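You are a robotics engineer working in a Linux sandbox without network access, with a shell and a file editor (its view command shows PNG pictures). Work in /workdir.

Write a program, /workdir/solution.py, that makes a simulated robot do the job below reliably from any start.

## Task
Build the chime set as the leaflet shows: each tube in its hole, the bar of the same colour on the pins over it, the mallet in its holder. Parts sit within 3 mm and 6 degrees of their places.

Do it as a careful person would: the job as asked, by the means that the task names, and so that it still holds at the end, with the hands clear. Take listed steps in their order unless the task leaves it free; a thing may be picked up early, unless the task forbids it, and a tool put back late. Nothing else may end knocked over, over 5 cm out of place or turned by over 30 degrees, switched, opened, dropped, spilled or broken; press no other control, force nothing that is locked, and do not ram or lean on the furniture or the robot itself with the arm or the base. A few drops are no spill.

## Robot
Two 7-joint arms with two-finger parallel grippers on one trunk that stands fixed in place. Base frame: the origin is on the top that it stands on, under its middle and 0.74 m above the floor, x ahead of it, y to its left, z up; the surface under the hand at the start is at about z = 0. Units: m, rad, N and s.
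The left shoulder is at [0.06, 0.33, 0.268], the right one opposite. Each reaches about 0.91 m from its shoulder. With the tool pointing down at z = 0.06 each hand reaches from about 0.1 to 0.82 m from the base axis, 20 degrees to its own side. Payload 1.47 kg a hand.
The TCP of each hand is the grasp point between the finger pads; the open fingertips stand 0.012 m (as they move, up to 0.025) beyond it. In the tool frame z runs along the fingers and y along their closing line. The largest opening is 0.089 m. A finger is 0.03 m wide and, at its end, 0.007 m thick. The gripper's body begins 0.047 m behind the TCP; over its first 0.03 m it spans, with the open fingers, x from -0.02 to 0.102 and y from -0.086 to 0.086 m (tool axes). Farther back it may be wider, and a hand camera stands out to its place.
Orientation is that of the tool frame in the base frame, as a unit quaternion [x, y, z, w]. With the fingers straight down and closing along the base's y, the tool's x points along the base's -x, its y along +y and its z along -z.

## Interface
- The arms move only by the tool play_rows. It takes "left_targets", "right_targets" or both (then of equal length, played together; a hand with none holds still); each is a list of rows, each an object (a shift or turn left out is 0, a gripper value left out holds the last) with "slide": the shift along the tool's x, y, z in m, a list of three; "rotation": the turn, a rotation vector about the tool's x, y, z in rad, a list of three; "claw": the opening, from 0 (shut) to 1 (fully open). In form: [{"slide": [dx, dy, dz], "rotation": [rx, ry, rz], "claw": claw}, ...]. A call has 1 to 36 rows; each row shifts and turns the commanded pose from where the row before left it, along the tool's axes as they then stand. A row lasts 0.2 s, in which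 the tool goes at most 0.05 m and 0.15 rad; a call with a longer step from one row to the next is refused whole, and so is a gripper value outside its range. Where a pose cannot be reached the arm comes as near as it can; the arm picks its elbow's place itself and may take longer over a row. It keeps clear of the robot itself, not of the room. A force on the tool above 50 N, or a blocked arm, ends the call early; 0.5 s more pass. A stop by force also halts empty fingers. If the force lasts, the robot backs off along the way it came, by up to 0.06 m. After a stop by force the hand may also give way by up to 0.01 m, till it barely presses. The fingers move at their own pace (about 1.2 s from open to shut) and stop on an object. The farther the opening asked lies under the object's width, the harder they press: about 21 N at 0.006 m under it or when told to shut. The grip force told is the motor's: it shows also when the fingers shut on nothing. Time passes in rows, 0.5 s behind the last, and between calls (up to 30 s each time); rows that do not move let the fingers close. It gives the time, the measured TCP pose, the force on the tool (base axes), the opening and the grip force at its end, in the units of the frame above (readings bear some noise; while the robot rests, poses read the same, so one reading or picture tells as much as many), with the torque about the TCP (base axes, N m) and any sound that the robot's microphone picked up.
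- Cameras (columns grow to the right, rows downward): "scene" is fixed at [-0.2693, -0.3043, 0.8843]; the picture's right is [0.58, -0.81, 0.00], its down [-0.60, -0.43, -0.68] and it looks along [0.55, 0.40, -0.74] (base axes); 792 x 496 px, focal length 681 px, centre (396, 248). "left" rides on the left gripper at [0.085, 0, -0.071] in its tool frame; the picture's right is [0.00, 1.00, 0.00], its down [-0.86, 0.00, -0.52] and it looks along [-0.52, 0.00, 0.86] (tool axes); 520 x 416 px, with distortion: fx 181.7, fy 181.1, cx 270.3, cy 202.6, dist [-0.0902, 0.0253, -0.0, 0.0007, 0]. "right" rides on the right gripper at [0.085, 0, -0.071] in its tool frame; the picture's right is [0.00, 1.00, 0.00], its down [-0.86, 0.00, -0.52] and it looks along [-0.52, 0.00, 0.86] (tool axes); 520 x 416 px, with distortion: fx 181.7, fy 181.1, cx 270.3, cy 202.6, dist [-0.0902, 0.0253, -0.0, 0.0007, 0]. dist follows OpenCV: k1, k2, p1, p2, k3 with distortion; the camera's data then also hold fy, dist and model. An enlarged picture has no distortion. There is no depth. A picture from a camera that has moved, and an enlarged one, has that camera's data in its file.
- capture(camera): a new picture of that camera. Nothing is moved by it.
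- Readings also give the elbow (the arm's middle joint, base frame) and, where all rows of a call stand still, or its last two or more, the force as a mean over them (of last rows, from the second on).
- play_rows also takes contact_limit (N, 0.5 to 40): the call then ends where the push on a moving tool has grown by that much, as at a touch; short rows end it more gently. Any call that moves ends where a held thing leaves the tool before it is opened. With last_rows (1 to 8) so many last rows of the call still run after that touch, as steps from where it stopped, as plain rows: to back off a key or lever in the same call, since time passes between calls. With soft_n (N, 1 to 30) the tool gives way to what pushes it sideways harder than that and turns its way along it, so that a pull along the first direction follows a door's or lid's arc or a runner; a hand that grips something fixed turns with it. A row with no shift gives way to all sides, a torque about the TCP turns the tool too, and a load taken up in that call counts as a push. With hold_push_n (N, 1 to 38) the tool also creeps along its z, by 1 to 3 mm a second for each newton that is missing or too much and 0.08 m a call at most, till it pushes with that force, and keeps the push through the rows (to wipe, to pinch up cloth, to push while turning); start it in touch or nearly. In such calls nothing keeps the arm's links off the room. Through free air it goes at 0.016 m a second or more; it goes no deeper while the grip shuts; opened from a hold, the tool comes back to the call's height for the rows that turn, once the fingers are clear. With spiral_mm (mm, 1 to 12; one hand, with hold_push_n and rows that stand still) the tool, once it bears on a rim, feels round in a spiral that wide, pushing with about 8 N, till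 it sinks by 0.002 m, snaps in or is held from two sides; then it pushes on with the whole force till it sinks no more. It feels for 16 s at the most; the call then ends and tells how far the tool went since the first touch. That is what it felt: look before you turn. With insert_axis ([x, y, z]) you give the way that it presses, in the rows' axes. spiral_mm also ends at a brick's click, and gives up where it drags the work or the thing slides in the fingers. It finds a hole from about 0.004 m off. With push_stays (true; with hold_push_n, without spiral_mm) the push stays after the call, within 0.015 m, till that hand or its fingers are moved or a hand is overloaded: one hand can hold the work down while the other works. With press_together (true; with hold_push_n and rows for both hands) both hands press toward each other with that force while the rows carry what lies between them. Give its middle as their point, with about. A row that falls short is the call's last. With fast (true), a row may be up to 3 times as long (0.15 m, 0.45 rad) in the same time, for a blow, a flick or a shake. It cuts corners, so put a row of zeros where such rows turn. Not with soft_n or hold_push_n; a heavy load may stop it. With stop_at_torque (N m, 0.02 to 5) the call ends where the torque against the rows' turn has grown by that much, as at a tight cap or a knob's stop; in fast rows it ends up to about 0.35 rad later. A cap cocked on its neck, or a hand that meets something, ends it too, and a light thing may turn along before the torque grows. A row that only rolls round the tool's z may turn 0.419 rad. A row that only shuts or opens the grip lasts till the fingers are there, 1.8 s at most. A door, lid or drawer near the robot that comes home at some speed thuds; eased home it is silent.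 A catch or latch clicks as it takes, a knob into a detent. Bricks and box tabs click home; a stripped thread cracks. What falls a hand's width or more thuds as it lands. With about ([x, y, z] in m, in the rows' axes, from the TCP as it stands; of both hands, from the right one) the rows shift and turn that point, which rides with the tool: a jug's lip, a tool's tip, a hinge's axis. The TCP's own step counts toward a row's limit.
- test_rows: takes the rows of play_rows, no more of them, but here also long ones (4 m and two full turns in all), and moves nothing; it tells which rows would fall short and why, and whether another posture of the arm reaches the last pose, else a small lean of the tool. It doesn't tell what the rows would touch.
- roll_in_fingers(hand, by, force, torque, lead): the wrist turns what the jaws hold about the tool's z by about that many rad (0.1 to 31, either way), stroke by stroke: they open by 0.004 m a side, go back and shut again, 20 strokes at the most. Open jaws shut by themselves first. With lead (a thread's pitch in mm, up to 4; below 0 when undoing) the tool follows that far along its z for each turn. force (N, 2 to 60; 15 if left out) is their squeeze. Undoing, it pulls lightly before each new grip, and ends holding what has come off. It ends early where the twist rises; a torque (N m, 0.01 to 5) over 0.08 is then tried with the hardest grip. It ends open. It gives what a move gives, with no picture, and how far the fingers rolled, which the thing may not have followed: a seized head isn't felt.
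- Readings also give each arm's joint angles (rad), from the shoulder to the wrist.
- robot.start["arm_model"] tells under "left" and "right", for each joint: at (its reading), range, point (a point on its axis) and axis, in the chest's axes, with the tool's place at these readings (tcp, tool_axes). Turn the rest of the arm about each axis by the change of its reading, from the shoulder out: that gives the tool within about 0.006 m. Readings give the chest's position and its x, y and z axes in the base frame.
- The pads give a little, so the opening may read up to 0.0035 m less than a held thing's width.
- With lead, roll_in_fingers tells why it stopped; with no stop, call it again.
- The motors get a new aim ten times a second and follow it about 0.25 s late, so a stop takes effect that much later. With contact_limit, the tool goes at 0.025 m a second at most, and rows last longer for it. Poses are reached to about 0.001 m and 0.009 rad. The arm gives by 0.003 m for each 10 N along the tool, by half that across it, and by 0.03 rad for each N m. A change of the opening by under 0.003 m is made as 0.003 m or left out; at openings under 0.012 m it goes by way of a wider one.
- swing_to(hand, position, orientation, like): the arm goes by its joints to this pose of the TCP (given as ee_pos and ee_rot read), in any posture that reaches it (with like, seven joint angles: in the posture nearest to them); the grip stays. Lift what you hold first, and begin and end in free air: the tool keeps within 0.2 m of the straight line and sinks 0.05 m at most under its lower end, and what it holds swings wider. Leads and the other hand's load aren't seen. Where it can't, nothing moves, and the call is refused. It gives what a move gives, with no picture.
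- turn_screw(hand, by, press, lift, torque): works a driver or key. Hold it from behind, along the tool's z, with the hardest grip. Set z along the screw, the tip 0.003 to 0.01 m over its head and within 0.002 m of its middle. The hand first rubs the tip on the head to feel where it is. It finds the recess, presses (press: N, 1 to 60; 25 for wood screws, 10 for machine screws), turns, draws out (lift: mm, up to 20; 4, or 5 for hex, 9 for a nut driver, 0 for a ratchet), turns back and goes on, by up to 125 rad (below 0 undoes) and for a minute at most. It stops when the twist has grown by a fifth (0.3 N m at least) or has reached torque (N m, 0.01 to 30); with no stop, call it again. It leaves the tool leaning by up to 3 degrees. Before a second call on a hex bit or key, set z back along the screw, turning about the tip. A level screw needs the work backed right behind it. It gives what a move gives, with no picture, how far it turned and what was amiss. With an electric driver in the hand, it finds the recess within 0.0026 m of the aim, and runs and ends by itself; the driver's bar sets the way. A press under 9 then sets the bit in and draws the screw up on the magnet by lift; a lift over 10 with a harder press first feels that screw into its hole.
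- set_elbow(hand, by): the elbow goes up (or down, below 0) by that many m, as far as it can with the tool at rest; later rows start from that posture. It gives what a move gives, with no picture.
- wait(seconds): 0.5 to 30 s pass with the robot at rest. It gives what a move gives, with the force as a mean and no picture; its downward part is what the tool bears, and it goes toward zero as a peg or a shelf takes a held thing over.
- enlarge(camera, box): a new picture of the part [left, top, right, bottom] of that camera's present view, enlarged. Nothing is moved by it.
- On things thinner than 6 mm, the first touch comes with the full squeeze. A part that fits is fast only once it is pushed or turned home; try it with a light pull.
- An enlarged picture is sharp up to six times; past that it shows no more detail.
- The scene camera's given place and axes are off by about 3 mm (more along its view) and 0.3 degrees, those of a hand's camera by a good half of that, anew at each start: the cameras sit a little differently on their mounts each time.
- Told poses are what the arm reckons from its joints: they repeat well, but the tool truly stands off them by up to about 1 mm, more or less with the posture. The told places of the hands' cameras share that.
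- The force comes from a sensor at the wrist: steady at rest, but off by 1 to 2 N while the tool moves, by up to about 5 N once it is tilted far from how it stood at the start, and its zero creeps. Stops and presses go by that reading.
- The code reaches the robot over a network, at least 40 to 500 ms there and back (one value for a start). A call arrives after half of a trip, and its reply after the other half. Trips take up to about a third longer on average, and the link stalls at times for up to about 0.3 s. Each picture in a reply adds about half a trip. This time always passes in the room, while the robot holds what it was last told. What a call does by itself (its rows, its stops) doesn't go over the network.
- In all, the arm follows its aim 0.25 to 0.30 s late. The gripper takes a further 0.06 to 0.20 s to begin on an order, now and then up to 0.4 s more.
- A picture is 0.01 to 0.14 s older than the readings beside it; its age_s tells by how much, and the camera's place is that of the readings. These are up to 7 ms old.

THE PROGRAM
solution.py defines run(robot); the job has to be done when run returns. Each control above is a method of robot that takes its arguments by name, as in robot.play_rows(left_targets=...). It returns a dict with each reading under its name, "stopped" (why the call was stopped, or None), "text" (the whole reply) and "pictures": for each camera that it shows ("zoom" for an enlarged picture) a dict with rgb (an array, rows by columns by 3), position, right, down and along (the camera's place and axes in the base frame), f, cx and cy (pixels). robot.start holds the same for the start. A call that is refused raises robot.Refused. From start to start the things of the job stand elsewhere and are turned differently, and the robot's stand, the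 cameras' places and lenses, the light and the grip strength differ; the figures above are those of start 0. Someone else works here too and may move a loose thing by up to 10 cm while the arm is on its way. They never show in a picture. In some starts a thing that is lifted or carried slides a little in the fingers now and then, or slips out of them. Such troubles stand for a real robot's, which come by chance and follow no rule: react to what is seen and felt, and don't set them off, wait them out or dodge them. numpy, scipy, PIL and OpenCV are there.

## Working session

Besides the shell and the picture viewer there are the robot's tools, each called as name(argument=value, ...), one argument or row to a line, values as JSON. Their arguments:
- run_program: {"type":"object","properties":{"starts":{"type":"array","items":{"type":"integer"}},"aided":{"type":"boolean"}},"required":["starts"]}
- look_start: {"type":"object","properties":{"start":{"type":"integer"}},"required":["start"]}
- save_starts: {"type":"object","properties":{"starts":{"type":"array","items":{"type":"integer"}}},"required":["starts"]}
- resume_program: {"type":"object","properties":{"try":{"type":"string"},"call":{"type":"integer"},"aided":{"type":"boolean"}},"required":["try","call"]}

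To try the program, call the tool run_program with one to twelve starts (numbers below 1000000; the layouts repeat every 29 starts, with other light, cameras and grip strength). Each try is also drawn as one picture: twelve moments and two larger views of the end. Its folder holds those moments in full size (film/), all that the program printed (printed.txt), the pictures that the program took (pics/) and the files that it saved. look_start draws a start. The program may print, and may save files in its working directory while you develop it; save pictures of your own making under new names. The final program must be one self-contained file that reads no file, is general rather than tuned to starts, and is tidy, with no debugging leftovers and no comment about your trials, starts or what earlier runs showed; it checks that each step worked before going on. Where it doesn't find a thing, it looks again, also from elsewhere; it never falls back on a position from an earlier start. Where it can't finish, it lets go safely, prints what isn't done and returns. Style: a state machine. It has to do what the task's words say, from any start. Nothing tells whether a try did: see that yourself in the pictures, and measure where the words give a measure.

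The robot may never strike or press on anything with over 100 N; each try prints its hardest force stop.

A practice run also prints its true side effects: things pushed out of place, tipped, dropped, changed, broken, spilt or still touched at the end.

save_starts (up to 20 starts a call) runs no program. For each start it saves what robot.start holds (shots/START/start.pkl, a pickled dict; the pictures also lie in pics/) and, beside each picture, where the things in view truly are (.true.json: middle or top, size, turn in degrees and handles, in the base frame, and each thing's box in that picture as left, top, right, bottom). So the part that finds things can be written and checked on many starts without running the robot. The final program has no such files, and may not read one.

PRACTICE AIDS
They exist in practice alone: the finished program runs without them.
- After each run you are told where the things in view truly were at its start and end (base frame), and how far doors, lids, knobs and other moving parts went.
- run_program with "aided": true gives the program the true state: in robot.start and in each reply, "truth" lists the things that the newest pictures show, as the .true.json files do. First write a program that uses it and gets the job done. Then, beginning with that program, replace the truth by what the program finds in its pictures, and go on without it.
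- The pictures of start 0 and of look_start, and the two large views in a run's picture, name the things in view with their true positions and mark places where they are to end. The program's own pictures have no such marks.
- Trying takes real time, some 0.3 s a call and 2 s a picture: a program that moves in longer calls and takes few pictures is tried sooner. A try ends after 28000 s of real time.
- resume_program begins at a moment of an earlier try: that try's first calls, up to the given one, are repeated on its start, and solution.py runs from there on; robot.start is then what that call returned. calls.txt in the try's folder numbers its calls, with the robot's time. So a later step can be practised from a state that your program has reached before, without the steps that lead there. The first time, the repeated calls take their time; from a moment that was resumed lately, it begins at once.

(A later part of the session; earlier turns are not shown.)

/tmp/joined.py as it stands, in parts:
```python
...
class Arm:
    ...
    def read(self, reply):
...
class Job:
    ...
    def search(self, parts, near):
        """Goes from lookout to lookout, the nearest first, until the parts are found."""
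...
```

View /workdir/view/m1.png

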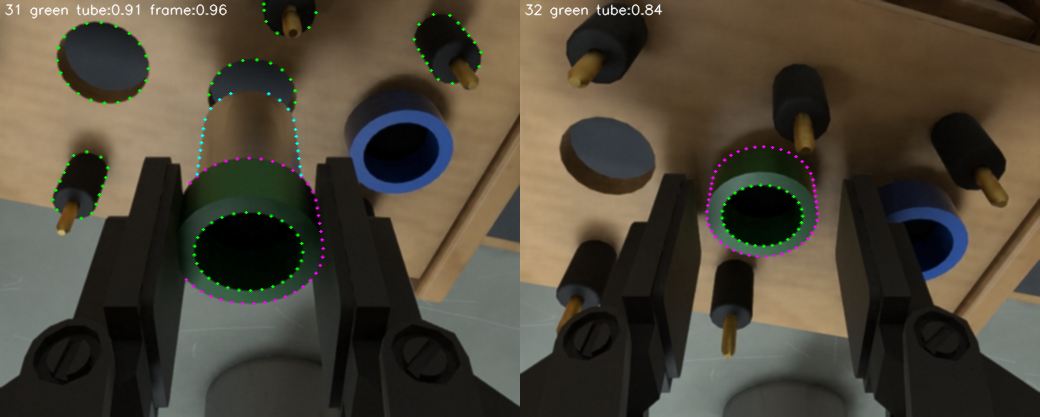

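```bash
cd /workdir; cat > /tmp/m.py <<'E'
import glob,re,numpy as np
num=lambda s:np.array([float(x) for x in re.findall(r'-?\d+\.?\d*',s)])
for d in sorted(glob.glob('runs/0[23]*_start1[0-9][0-9]')):
    L=open(d+'/log.txt').read().split('\n')
    fr=num(re.search(r'frame (\[.*?\])',[l for l in L if ' bias ' in l][-1]).group(1))
    out=[]; st=''
    for l in L:
        m=re.match(r'\[[ \d]*\] ([A-Z_]+) ',l)
        if m: st=m.group(1)
        m=re.search(r'fit v\d+ mallet q(\S+) n\d+ (\[.*?\]) z(\[.*?\])',l)
        if m and st in('RELEASE','CHECK','APPROACH'):
            p=num(m.group(2)); z=num(m.group(3))/57.3
            if p[2]>200:
                o=p[:2]-fr[:2]-(50,-149); c=o-z[:2]*76.6
                out.append(f'{st[0]}:{np.hypot(*o):.1f}({c[0]:.1f},{c[1]:.1f})')
    print(d[5:],' '.join(out))
E
python /tmp/m.py; grep -A7 "^\[.*NESTLE" runs/031_start132/log.txt | cut -c1-150
```

```text
029_start100 R:1.0(1.1,0.3) C:1.3(0.4,0.2)
029_start101 R:5.2(-3.4,2.2) C:4.7(-2.6,1.6)
029_start102 R:2.6(-2.0,0.9) C:2.3(-1.3,0.6)
029_start103 R:5.4(4.9,0.9) A:5.9(3.9,1.7) R:1.1(-0.3,0.7) C:1.1(-0.9,0.8)
029_start104 R:5.9(5.6,0.8) A:5.8(3.4,1.7) R:1.2(-0.9,0.2) C:1.3(-0.7,-0.3)
029_start105 R:1.8(-1.0,0.9) C:0.9(0.0,0.4)
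029_start106 R:0.7(0.6,0.4) C:0.8(0.4,0.1)
029_start107 R:5.3(5.0,1.0) A:5.0(3.0,1.5) R:1.6(0.2,0.9) C:1.0(-0.5,0.6)
029_start108 R:6.8(3.8,-2.7) A:7.8(2.5,-3.5) R:4.7(-4.1,1.2) C:3.8(-1.9,-0.3)
029_start109 R:5.9(5.0,1.8) C:6.0(3.4,2.1)
029_start110 R:6.7(5.3,1.8) A:6.3(2.7,2.2) R:0.6(-0.1,0.5) C:0.3(0.3,0.2)
029_start111 R:6.7(5.8,1.2) A:6.7(3.4,1.5) R:4.3(2.3,1.7) C:4.7(2.4,1.5)
030_start112 R:0.5(-0.0,0.3) C:0.1(-0.1,0.0)
030_start113 R:5.8(-4.4,2.3) A:5.1(-1.8,1.6) R:4.3(-2.7,2.1) C:4.0(-1.7,1.5)
030_start114 R:5.5(4.3,1.5) C:6.4(3.6,1.9) A:6.1(2.8,2.0) R:0.3(0.0,0.3) C:0.5(0.5,0.0)
030_start115 R:2.0(-1.9,0.0) C:1.7(-1.1,-0.5)
030_start116 R:3.9(-2.0,1.7) C:3.4(-0.7,1.5)
030_start117 R:1.5(1.6,0.4) C:2.1(1.3,0.6)
030_start118 R:6.6(6.5,0.4) A:6.5(3.7,1.4) R:1.1(-0.9,0.3) C:0.3(-0.1,-0.2)
030_start119 R:4.6(-0.5,5.3) R:4.7(-20.5,6.5) C:3.6(0.1,3.9)
030_start120 R:3.5(3.5,0.4) C:4.3(2.7,0.2)
030_start121 R:4.2(3.5,1.2) C:4.4(2.1,1.3)
030_start122 R:6.5(6.3,0.8) A:6.4(4.8,2.0) R:1.4(-0.1,-0.7) C:1.9(-0.1,-1.1)
030_start138 R:3.3(2.6,-1.0) C:4.6(1.0,-2.4)
031_start123 R:7.8(-6.9,2.5) A:7.3(-6.9,2.1) A:7.3(-2.2,3.8) A:7.2(-2.0,2.1) R:1.9(-1.4,-0.7) C:2.3(-1.2,-1.1)
031_start124 R:5.1(-3.2,2.0) C:4.5(-1.8,1.3)
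031_start125 R:0.9(-0.2,0.7) C:0.2(0.0,0.5)
031_start126 R:2.5(-1.7,1.0) C:1.8(-0.8,0.5)
031_start127 R:5.1(3.6,1.5) A:4.8(1.7,1.8) R:6.7(3.9,6.0) R:6.6(6.8,1.6) A:6.4(4.1,-1.0) A:6.0(1.5,-0.5) R:0.9(0.9,0.0) C:0.8(-0.3,-0.3)
031_start128 R:6.4(4.7,2.1) A:6.3(2.9,2.4) R:1.1(-0.7,0.4) C:0.8(-0.4,0.3)
031_start129 R:3.8(3.5,-0.7) C:4.0(1.5,-0.9)
031_start132 R:4.8(3.4,1.8) C:5.0(2.5,1.9)
031_start137 R:6.8(-6.2,1.9) A:6.3(-3.4,0.4) R:4.8(-0.9,5.5) C:4.3(0.3,4.8)
031_start140 R:4.5(0.6,5.7) R:4.5(1.7,2.3) C:4.4(0.7,2.6)
031_start141 R:5.6(5.4,1.0) A:5.6(3.6,1.4) R:6.3(4.7,1.9) A:6.4(3.2,1.9) R:1.6(1.5,0.5) C:1.7(1.0,0.1)
031_start167 R:2.0(1.0,-0.9) C:2.8(0.3,-1.3)
[ 557  454] NESTLE mallet
[ 560  456]     play right n3  -> [334.2 -59.8 231.7] [-179.9   -0.1   -0.8] gap23.6 F[-0.4 -2.5  0.3] q[-0.7 -1.   1.1  2.3  0.9  1.5  0. ] 
[ 560  456] RELEASE mallet
[ 563  457]     play right n1  -> [334.3 -59.9 231.6] [-179.9   -0.2   -1.3] gap26.0 F[-0.5 -0.4  0.1] q[-0.7 -1.   1.1  2.3  0.9  1.5  0. ] 
[ 565  459]     play right n1  -> [334.3 -59.9 231.6] [-179.9   -0.2   -1.3] gap32.0 F[-0.4 -0.3  0.1] q[-0.7 -1.   1.1  2.3  0.9  1.5  0. ] 
[ 567  460]     play right n4  -> [334.6 -61.  292.4] [-179.9   -0.1   -1.3] gap32.0 F[-0.5 -0.3  0.3] q[-0.8 -1.   1.   2.1  0.8  1.7  0.1] 
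[ 569  462]     elbow [-0.8 -1.   1.   2.1  0.8  1.7  0.1] -> [ 0.6 -0.3  0.1  2.2  0.1  1.3  0.7] [-0.1 -0.4 -0.4]
[ 572  462]     fit v61 mallet q0.92 n66 [339.3 -56.7 221.5] z[ 0.2  1.  57.3] yaw-14.9 d[ 3.6  3.1 -0. ]
```

```bash
cd /workdir && ls && cat mk.sh && wc -l src/* && grep -n "RELEASE_PLAY" src/*
```

```text
dev
mk.sh
pics
runs
shots
solution.py
src
start0
view
#!/bin/sh
cd /workdir
if [ "$1" = clean ]; then cat src/[a-y]_*.py > solution.py; else cat src/[a-y]_*.py dev/debug.py > solution.py; fi
python3 -m py_compile solution.py && rm -rf __pycache__ && wc -l solution.py
  219 src/a_geometry.py
  255 src/b_things.py
  199 src/c_vision.py
  204 src/d_arm.py
  524 src/e_planner.py
  430 src/f_job.py
 1831 total
src/e_planner.py:11:HOVER, HEADROOM, RELEASE_PLAY, RUN_UP, MAX_LEAN = 60, 16, 8, 4, np.radians(58)
src/e_planner.py:370:        spheres = np.vstack([hand_balls(grip.width), hand_balls(grip.width + RELEASE_PLAY)])
src/f_job.py:382:        for play in (2.5, RELEASE_PLAY):
src/f_job.py:397:        arm.set_gap(self.grip.width + RELEASE_PLAY)
```

```bash
cd /workdir && cat src/f_job*
```

```text
# ---------------------------------------------------------------- the job

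# Places to look from: the arm, the tool's place in the bench's axes, and its yaw in degrees.
LOOKOUTS = (("right", (-10, -230, 330), 180), ("left", (-10, 270, 330), 180), ("right", (-10, -20, 330), 180),
            ("right", (-10, -380, 330), 180), ("left", (-10, 130, 300), 90), ("right", (-10, -170, 300), -90),
            ("right", (0, -150, 300), 90), ("left", (-10, 400, 300), 135))
# Places to look at one spot from: the tool's x in the bench's axes, its y from the spot, and its yaw.
ROUND = ((-50, 50, -90), (-10, 110, 180), (-10, -110, 180), (-50, -50, 90))
STILL = (1.5, 1.5, 0.5, 0.05, 0.05, 0.2)
MOST_TRIES, MOST_ENTRIES = 12, 22


def surroundings(thing, at, margin):
    """Points that span the thing at a pose, with a margin."""
    spheres = balls(placed(at, thing.body), 6)
    return (spheres[:, None, :3] + grid(1, 1, 1, 1) * (spheres[:, 3:, None] + margin)).reshape(-1, 3)


class Job:
    """The state machine: each state is a method that returns the next state."""

    def __init__(self, robot):
        self.robot, self.bay = robot, Bay()
        self.arms = {side: Arm(robot, side) for side in ("left", "right")}
        self.arm = self.part = self.grip = self.route = self.kind = self.goal = self.probe = None
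        self.entries = self.checks = 0

    def run(self):
        state = self.find_frame
        while state:
            state = state()

    # ------------------------------------------------------------ moving and looking

    def cross(self, arm, goal):
        """Takes an empty hand to a pose by a free way."""
        if distance(arm.tool, goal) < 5 and np.allclose(arm.tool[:3, :3], goal[:3, :3], atol=0.05):
            return True
        routes = self.bay.routes(arm, arm.joints, arm.tool, goal, hand_balls(round(arm.gap)))
        for route, _ in itertools.islice(routes, 6):
            if arm.allows(route):
                return not arm.move(route)
        return False

    def travel(self, arm, goal):
        """Crosses to a pose; an arm that is too wound up for that first swings back to its parking posture."""
        if not self.cross(arm, goal):
            return self.unwind(arm) and self.cross(arm, goal)
        arm.raise_elbow()
        return True

    def unwind(self, arm):
        if np.abs(arm.joints - PARKED_JOINTS).max() < 0.3:
            return False
        any(self.cross(arm, shifted(arm.tool, rise * Z)) for rise in (150, 100, 50) if arm.tool[2, 3] + rise < 400)
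        return any(arm.swing(self.bay.unwinding(arm)) and distance(arm.tool, arm.parking) < 60 for _ in range(4))

    def other(self, arm):
        return next(other for other in self.arms.values() if other is not arm)

    def make_way(self, arm):
        return self.travel(self.other(arm), self.other(arm).parking)

    def allows(self, arm, waypoints):
        return self.make_way(arm) and arm.allows(waypoints)

    def visit(self, arm, place, yaw):
        """Takes a hand to a place given in the bench's axes."""
        self.make_way(arm)
        return self.travel(arm, self.bay.bench.pose @ tool_pose(place, np.radians(yaw)))

    def locate(self, arm, part, guess, least=FOUND):
        """Looks closely for a part near a guess, and notes its pose if it is there."""
        view = arm.look(surroundings(part, guess, 20))
        if view is None:
            return False
        others = self.bay.solids(part) + STAND
        match = recognise([view], part, [(guess, grid(2, 16, 16))], RESTING, others)
        if match.quality < SURE:
            loose = recognise([view], part, [(guess, grid(3, 12, 12, 12))], LOOSE, others)
            if loose.quality > match.quality + 0.1 and loose.pose[2, 3] > guess[2, 3] - 2:
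                match = loose
        if match.quality > least:
            part.pose = match.pose
        return match.quality > least

    def scan(self, arm, parts):
        """Looks for missing parts from where the hand is: first in a wide picture, then closely."""
        bay, centre = self.bay, arm.tool[:3, 3] * (1, 1, 0)
        wide = arm.look(centre + grid(250, 250, 250))
        for part in parts:
            if part.tries and self.locate(arm, part, bay.seat(part), SURE):
                continue
            if part is bay.mallet and self.locate(arm, part, bay.bench.pose @ pose(Bench.stand + part.length * Z)):
                continue
            for guess in bay.candidates(wide, part, centre, 300):
                match = bay.identify([arm.look(surroundings(part, guess, 20)) or wide], part, apply(guess, part.mark))
                if match.quality > FOUND:
                    part.pose = match.pose
                    break

    def search(self, parts, near):
        """Goes from lookout to lookout, the nearest first, until the parts are found."""
        near = apply(inverse(self.bay.bench.pose), near)
        for part in parts:
            part.pose = None
        lookouts = sorted(LOOKOUTS, key=lambda lookout: abs(lookout[1][1] - near[1]) + 2 * (180 - abs(lookout[2])))
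        for side, place, yaw in lookouts:
            missing = [part for part in parts if part.pose is None]
            if missing and self.visit(self.arms[side], place, yaw):
                self.scan(self.arms[side], missing)

    def encircle(self, spot, points):
        """Pictures of the points from four sides of a spot."""
        arm = min(self.arms.values(), key=lambda arm: abs(spot[1] - arm.shoulder[1]) + 200 * arm.parked())
        y, views = np.clip(apply(inverse(self.bay.bench.pose), spot)[1], -400, 350), []
        for x, aside, yaw in ROUND[::1 if tool_angles(arm.tool)[0] < 0 else -1]:
            if self.visit(arm, (x, y + aside, 300), yaw):
                views.append(arm.look(points, 1 / 3))
        return list(filter(None, views))

    def hunt(self, part, near):
        """Looks for a part in any pose, near a place first; gives the loose parts that turn out to have moved too."""
        bay, part.pose = self.bay, None
        stretches = sorted(apply(bay.bench.pose, grid(300, 0, 300)), key=lambda spot: abs(spot[1] - near[1]))
        for spot in (near * (1, 1, 0), *stretches):
            wide = self.encircle(spot, spot + grid(250, 250, 250))
            for guess in bay.loose_candidates(wide, part, spot) if len(wide) > 1 else ():
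                close = self.encircle(guess[:3, 3], surroundings(part, guess, 20))
                match = bay.verify(close, part, guess) if len(close) > 1 else NO_MATCH
                if match.quality > CONFIRMED:
                    part.pose = match.pose
                    return bay.disturbed(wide, part)
        return []

    def calibrate(self, arm):
        """Looks at the level frame with the hand turned three ways, which gives its pose and the camera's bias."""
        frame = self.bay.frame
        slopes, values = [np.diag([0.02, 0.02, 1, 0.05, 0.05, 0.05, 50, 50, 50])], [np.zeros(9)]
        for yaw in (90, 135, 180):
            if not self.visit(arm, (0, 0, 200), arm.sign * yaw):
                continue
            view = arm.look(apply(frame.pose, grid(75, 75, 75)))
            match = recognise([view], frame, [(frame.pose, grid(2, 16, 16))], (10, 10, 10, 2, 2, 2), [])
            if match.quality > FOUND:
                centre = match.pose[:3, 3]
                lever = np.cross(np.eye(3), centre - view.eye)
                slopes += [np.hstack([np.diag([1, 1, 0]), -view.axes, lever @ view.axes]),
                           200 * np.hstack([np.diag([0, 0, 1]), np.zeros((3, 3)), -view.axes])]
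                values += [centre - frame.pose[:3, 3], 200 * turn_vector(match.pose[:3, :3] @ frame.pose[:3, :3].T)]
        change = np.linalg.lstsq(np.vstack(slopes), np.concatenate(values), rcond=None)[0]
        frame.pose = pose(frame.pose[:3, 3] + change[:3] * (1, 1, 0), turn(change[2] * Z) @ frame.pose[:3, :3])
        arm.bias = arm.bias + change[3:]
        return len(values) >= 5

    def holds(self):
        return self.arm.holds(self.grip.width)

    def inspect(self, with_frame):
        """Measures how the part sits in the hand and, in the same picture, where the frame is; gives the picture."""
        arm, part, bay = self.arm, self.part, self.bay
        guess, axes = arm.tool @ self.grip.held, arm.tool[:3, :3]
        points = surroundings(part, guess, 8)
        if with_frame:
            points = np.vstack([points, apply(bay.seat(part), part.foot + part.travel * Z) + grid(25, 25, 25)])
        view, others = arm.look(points), bay.solids(part)
        spread = (4, 1, 4, 5 if isinstance(part, Mallet) or abs(axes[2, 1]) > 0.1 else 1.5, 6, 1.5)
        match = recognise([view], part, [(guess, grid(1, 4, 1, 4) @ axes.T)], spread, others, axes)
        if match.quality < SURE:
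            pinch = apply(arm.tool, (0, 0, fingertip(arm.gap) - 8))
            trials = [(pose(pinch, turn(angle * axes[:, 1])) @ pose(-pinch) @ guess, grid(2, 20, 0, 20) @ axes.T)
                      for angle in np.radians(np.arange(-40, 41, 4))]
            slid = recognise([view], part, trials, spread, others, axes)
            match = slid if slid.quality > match.quality + 0.1 else match
        if match.quality < 0.5:
            return None
        part.pose = match.pose
        self.grip = self.grip._replace(held=inverse(arm.tool) @ part.pose)
        if with_frame:
            match = fit([view], bay.frame, bay.frame.pose, STILL, 2.5, [s for p in bay.parts for s in p.solids(1)])
            if match.quality > FOUND:
                bay.move_frame(match.pose)
        return view

    def close_in(self, arm, grip):
        """Goes into a grip and shuts the fingers; draws back again unless they then hold the part."""
        arm.move([backed(grip.tool, 30)], step=15)
        touched = any(arm.move([backed(grip.tool, back)], step=5, contact_limit=6) for back in (3, 0))
        if not touched and not arm.set_gap(0) and arm.holds(grip.width):
            return True
        arm.set_gap(grip.opening)
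        arm.move([backed(grip.tool, HOVER)], step=12)
        return False

    # ------------------------------------------------------------ states

    def find_frame(self):
        """Draws the hands back from the wall and looks for the frame and the leaflet behind it."""
        bay, left = self.bay, self.arms["left"]
        for arm in self.arms.values():
            arm.move([tool_pose((280, arm.tool[1, 3], 360))], gap=44)
        places = [(pose(cell + (280, 120, DECK_TOP)), grid(3, 45, 45)) for cell in grid(90, 90, 180)]
        for y in (left.tool[1, 3], 200, -50):
            lookout = tool_pose((280, y, 360))
            if not left.allows([lookout]) or left.move([lookout]):
                continue
            views = [arm.look(grid(500, 500, 500) + 500 * X) for arm in self.arms.values()]
            views.append(View(self.robot.capture(camera="scene")["pictures"]["scene"]))
            for view in views:
                match = recognise([view], bay.frame, places, (10, 10, 1, 0.1, 0.1, 3), [])
                if match.quality > SURE and match.seen > 100:
                    level = turn(turn_vector(match.pose[:3, :3])[2] * Z)
                    bay.bench.pose = pose(match.pose[:3, 3] * (1, 1, 0), level)
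                    bay.frame.pose = shifted(bay.bench.pose, DECK_TOP * Z)
                    behind = bay.bench.pose @ Bench.leaflet
                    trials = [(behind @ pose((0, 0, 0), turn(yaw * Z)), grid(3, 15, 90)) for yaw in (-0.04, 0, 0.04)]
                    match = best_of(recognise([view], bay.leaflet, trials, (5, 10, 1, 0.3, 0.3, 1), bay.frame.solids(8))
                                    for view in views)
                    bay.leaflet.pose = match.pose if match.quality > 0.5 else behind
                    return self.survey
        print("The frame was not found; nothing was built.")
        return None

    def survey(self):
        bay = self.bay
        for side, parts, y in (("left", bay.bars, 270), ("right", [bay.mallet, *bay.tubes], -230)):
            self.calibrate(self.arms[side])
            bay.bench.pose = shifted(bay.frame.pose, -DECK_TOP * Z)
            self.search(parts, apply(bay.bench.pose, y * Y))
        return self.choose

    def choose(self):
        """Takes up the next part of the leaflet's present step for which there is a way."""
        bay = self.bay
        tubes = [tube for tube in bay.tubes if not bay.seated(tube)]
        bars = [bar for bar, tube in zip(bay.bars, bay.tubes) if not bay.seated(bar) and tube not in tubes]
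        for step in (tubes, bars, [] if bay.seated(bay.mallet) else [bay.mallet]):
            step = [part for part in step if part.tries < MOST_TRIES]
            known = [part for part in step if part.pose is not None]
            plan = bay.next_plan(list(self.arms.values()), known, self.allows)
            if plan:
                self.part, self.arm, self.grip, self.route, self.kind = plan
                self.part.tries += 1
                return self.approach
            if step:
                part = min(step, key=lambda part: part.tries)
                part.tries += 3
                self.hunt(part, (part if part in known else bay.frame).pose[:3, 3])
                return self.choose
        return self.check

    def approach(self):
        """Goes to just above the part and looks at it again."""
        arm, part, planned = self.arm, self.part, self.part.pose
        if arm.move(self.route, 15 + 2 * self.grip.margin, self.grip.opening):
            return self.recover
        if self.kind == PUSH:
            return self.push
        if not self.locate(arm, part, planned):
            part.snags += (self.grip.tool,)
            return self.recover
        tool = part.pose @ inverse(self.grip.held)
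        way = between([backed(tool, HOVER), tool], 6, 1)
        if strayed(part, planned, part.pose) > 8 or self.bay.room(hand_balls(self.grip.opening), way, part).min() < 0.3:
            return self.choose
        self.grip = self.grip._replace(tool=tool)
        return self.grasp

    def push(self):
        """Shifts a bar along itself with a fingertip."""
        arm, tool = self.arm, self.grip.tool
        self.part.snags += (tool,)
        arm.move([backed(tool, 14)], step=10)
        if not arm.move([tool], step=2, contact_limit=4):
            arm.move([shifted(tool, self.bay.stroke)], step=3, contact_limit=8)
        arm.move([backed(arm.tool, HOVER)], step=10)
        return self.recover

    def grasp(self):
        arm, tool = self.arm, self.grip.tool
        if not self.close_in(arm, self.grip):
            self.part.snags += (tool,)
            return self.recover
        arm.move(self.bay.lift(self.part, tool), step=10)
        self.entries = 0
        return self.carry if self.holds() else self.recover

    def carry(self):
        """Takes the part to above its goal."""
        arm, part, bay = self.arm, self.part, self.bay
        grip = self.grip._replace(tool=arm.tool)
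        part.pose = arm.tool @ grip.held
        goals = bay.goals(arm, part, self.kind, grip)
        for goal, route in itertools.islice(bay.carries(arm, arm.joints, arm.tool, part, grip, goals, 3), 15):
            if arm.allows(route + [goal.tool]):
                self.goal = goal
                arm.move(route + [shifted(route[-1], (goal.kind == SEAT) * part.sidestep * Y)], 11 + 2 * grip.margin)
                return self.recover if not self.holds() else self.set_down if goal.kind == ASIDE else self.align
        return self.set_down if self.kind == ASIDE else self.put_aside

    def align(self):
        """Corrects the goal for the way the part sits in the hand; after two misses it aims round in a spiral."""
        arm, part, bay, goal = self.arm, self.part, self.bay, self.goal
        self.entries += 1
        if self.entries > MOST_ENTRIES:
            return self.put_aside
        seating, held = goal.kind == SEAT, self.grip.held
        target = inverse(bay.frame.pose) @ goal.tool @ held
        beside = shifted(goal.tool, goal.rise * Z + seating * part.sidestep * Y)
        if distance(arm.tool, beside) > 3:
            arm.move([beside], step=15)
        if not self.holds():
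            return self.recover
        view = self.inspect(seating)
        if view is None and goal.kind in (SEAT, HAND_OVER):
            self.entries += 4
            return self.align
        if goal.kind == HAND_OVER:
            return self.hand_over
        if seating and isinstance(part, Bar) and lettering(view, part) < 0.3:
            self.kind, self.grip = HAND_OVER, self.grip._replace(held=self.grip.held @ Bar.over)
            return self.carry
        if strayed(part, held, self.grip.held) > 5:
            return self.carry
        self.goal = goal._replace(tool=bay.frame.pose @ target @ inverse(self.grip.held))
        self.probe = 0.75 * np.sqrt(max(self.entries - 2, 0)) * heading(2.4 * self.entries)
        return self.lower

    def hand_over(self):
        """Passes a bar that is held face down to the other hand, which takes it from the side of its letter."""
        giver, taker = self.arm, self.other(self.arm)
        for grip, route in itertools.islice(self.bay.takeovers(giver, taker, self.part), 12):
            if route and taker.allows(route + [grip.tool]):
                if not taker.move(route, gap=grip.opening) and self.close_in(taker, grip):
                    giver.set_gap(self.grip.opening)
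                    giver.move([backed(giver.aim, HOVER)], step=12)
                    self.arm, self.grip, self.kind, self.entries = taker, grip, SEAT, 0
                break
        else:
            self.kind, self.grip = STAND_UP, self.grip._replace(held=self.grip.held @ Bar.over)
        self.make_way(self.arm)
        self.arm.set_gap(0)
        return self.carry if self.holds() else self.recover

    def lower(self):
        """Closes in on the mouth by the arm's readings, then feels the part down to its goal."""
        arm, part, (kind, tool, rise, _) = self.arm, self.part, self.goal
        tool, mouth = shifted(tool, self.probe), rise - HEADROOM
        arm.move([shifted(tool, (mouth + 10) * Z)], step=10)
        stopped = any(arm.move([shifted(tool, (mouth + height) * Z)], step=3, contact_limit=6) for height in (5, 2))
        unloaded = arm.force[2]
        if not stopped:
            heights = [*np.arange(mouth + 1, mouth - 5, -1), *np.arange(mouth - 6, 3, -4)] if mouth else []
            heights += [3, 2, 1, 0, -1] if mouth else [1, 0, -1, -2]
            arm.play([shifted(tool, height * Z) for height in heights], contact_limit=7)
        if not self.holds():
            return self.recover
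        above = arm.tool[2, 3] - tool[2, 3]
        on_pins = isinstance(part, Bar) and kind == SEAT
        if above < 4 and (not on_pins or not self.inspect(False) or self.bay.seated(part, part.travel - mouth + 2)):
            for _ in range(3):
                if arm.force[2] - unloaded > 1.2:
                    arm.move([shifted(arm.aim, Z)])
            part.pose = tool @ self.grip.held
            if kind == SEAT:
                part.pose[2, 3] = self.bay.seat(part)[2, 3]
            return self.nestle if part is self.bay.mallet else self.release
        arm.move([shifted(arm.tool, (rise - above) * Z)], step=8)
        return self.align

    def nestle(self):
        """Leans the mallet on one side of its hole with its foot on that same side, where it stays nearly upright."""
        arm, side = self.arm, self.bay.frame.pose[:3, :3] @ unit(Y - X)
        ball = (arm.aim @ self.grip.held)[:3, 3]
        place = self.part.pose[:3, 3] * (1, 1, 0) + 2.8 * side + (ball[2] + 0.5) * Z
        arm.move([pose(place, turn(0.017 * np.cross(side, Z))) @ pose(-ball) @ arm.aim], step=1)
        return self.release

    def release(self):
        """Lets go, draws back and looks where the part has come to rest."""
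        arm, part = self.arm, self.part
        for play in (2.5, RELEASE_PLAY):
            arm.set_gap(self.grip.width + play)
        arm.move([backed(arm.aim, HOVER)], step=15)
        arm.raise_elbow()
        return self.choose if self.locate(arm, part, part.pose) else self.recover

    def put_aside(self):
        """Gives up seating the part in this grip."""
        self.kind = ASIDE
        return self.carry

    def set_down(self):
        """Lowers the part as it is held till it touches something, and lets go."""
        arm = self.arm
        arm.move([shifted(arm.tool, -arm.tool[2, 3] * Z)], step=2, contact_limit=4)
        arm.set_gap(self.grip.width + RELEASE_PLAY)
        arm.move([backed(arm.tool, HOVER)], step=12)
        return self.recover

    def recover(self):
        """The part is not where it was thought to be: looks for it, and for whatever it has shifted."""
        near, lost = self.arm.tool[:3, 3], [self.part]
        self.part.pose = None
        if self.arm.gap < 20:
            self.arm.set_gap(30)
        for part in lost:
            lost += [other for other in self.hunt(part, near) if other not in lost]
        return self.choose

    def check(self):
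        """Looks the finished set over once more, and takes up again whatever is out of place."""
        bay, arm = self.bay, self.arm or self.arms["right"]
        self.checks += 1
        if self.checks < 4 and self.visit(arm, (-10, -50, 310), 180):
            for part in (*bay.bars, bay.mallet):
                if bay.seated(part) and not (self.locate(arm, part, part.pose) and bay.seated(part)):
                    self.part = part
                    return self.recover
        return self.finish

    def finish(self):
        for arm in self.arms.values():
            self.travel(arm, arm.parking)
        undone = [part.name for part in self.bay.parts if not self.bay.seated(part)]
        print("Not in place: " + ", ".join(undone) + "." if undone else "The chime set is built.")


def run(robot):
    Job(robot).run()
```

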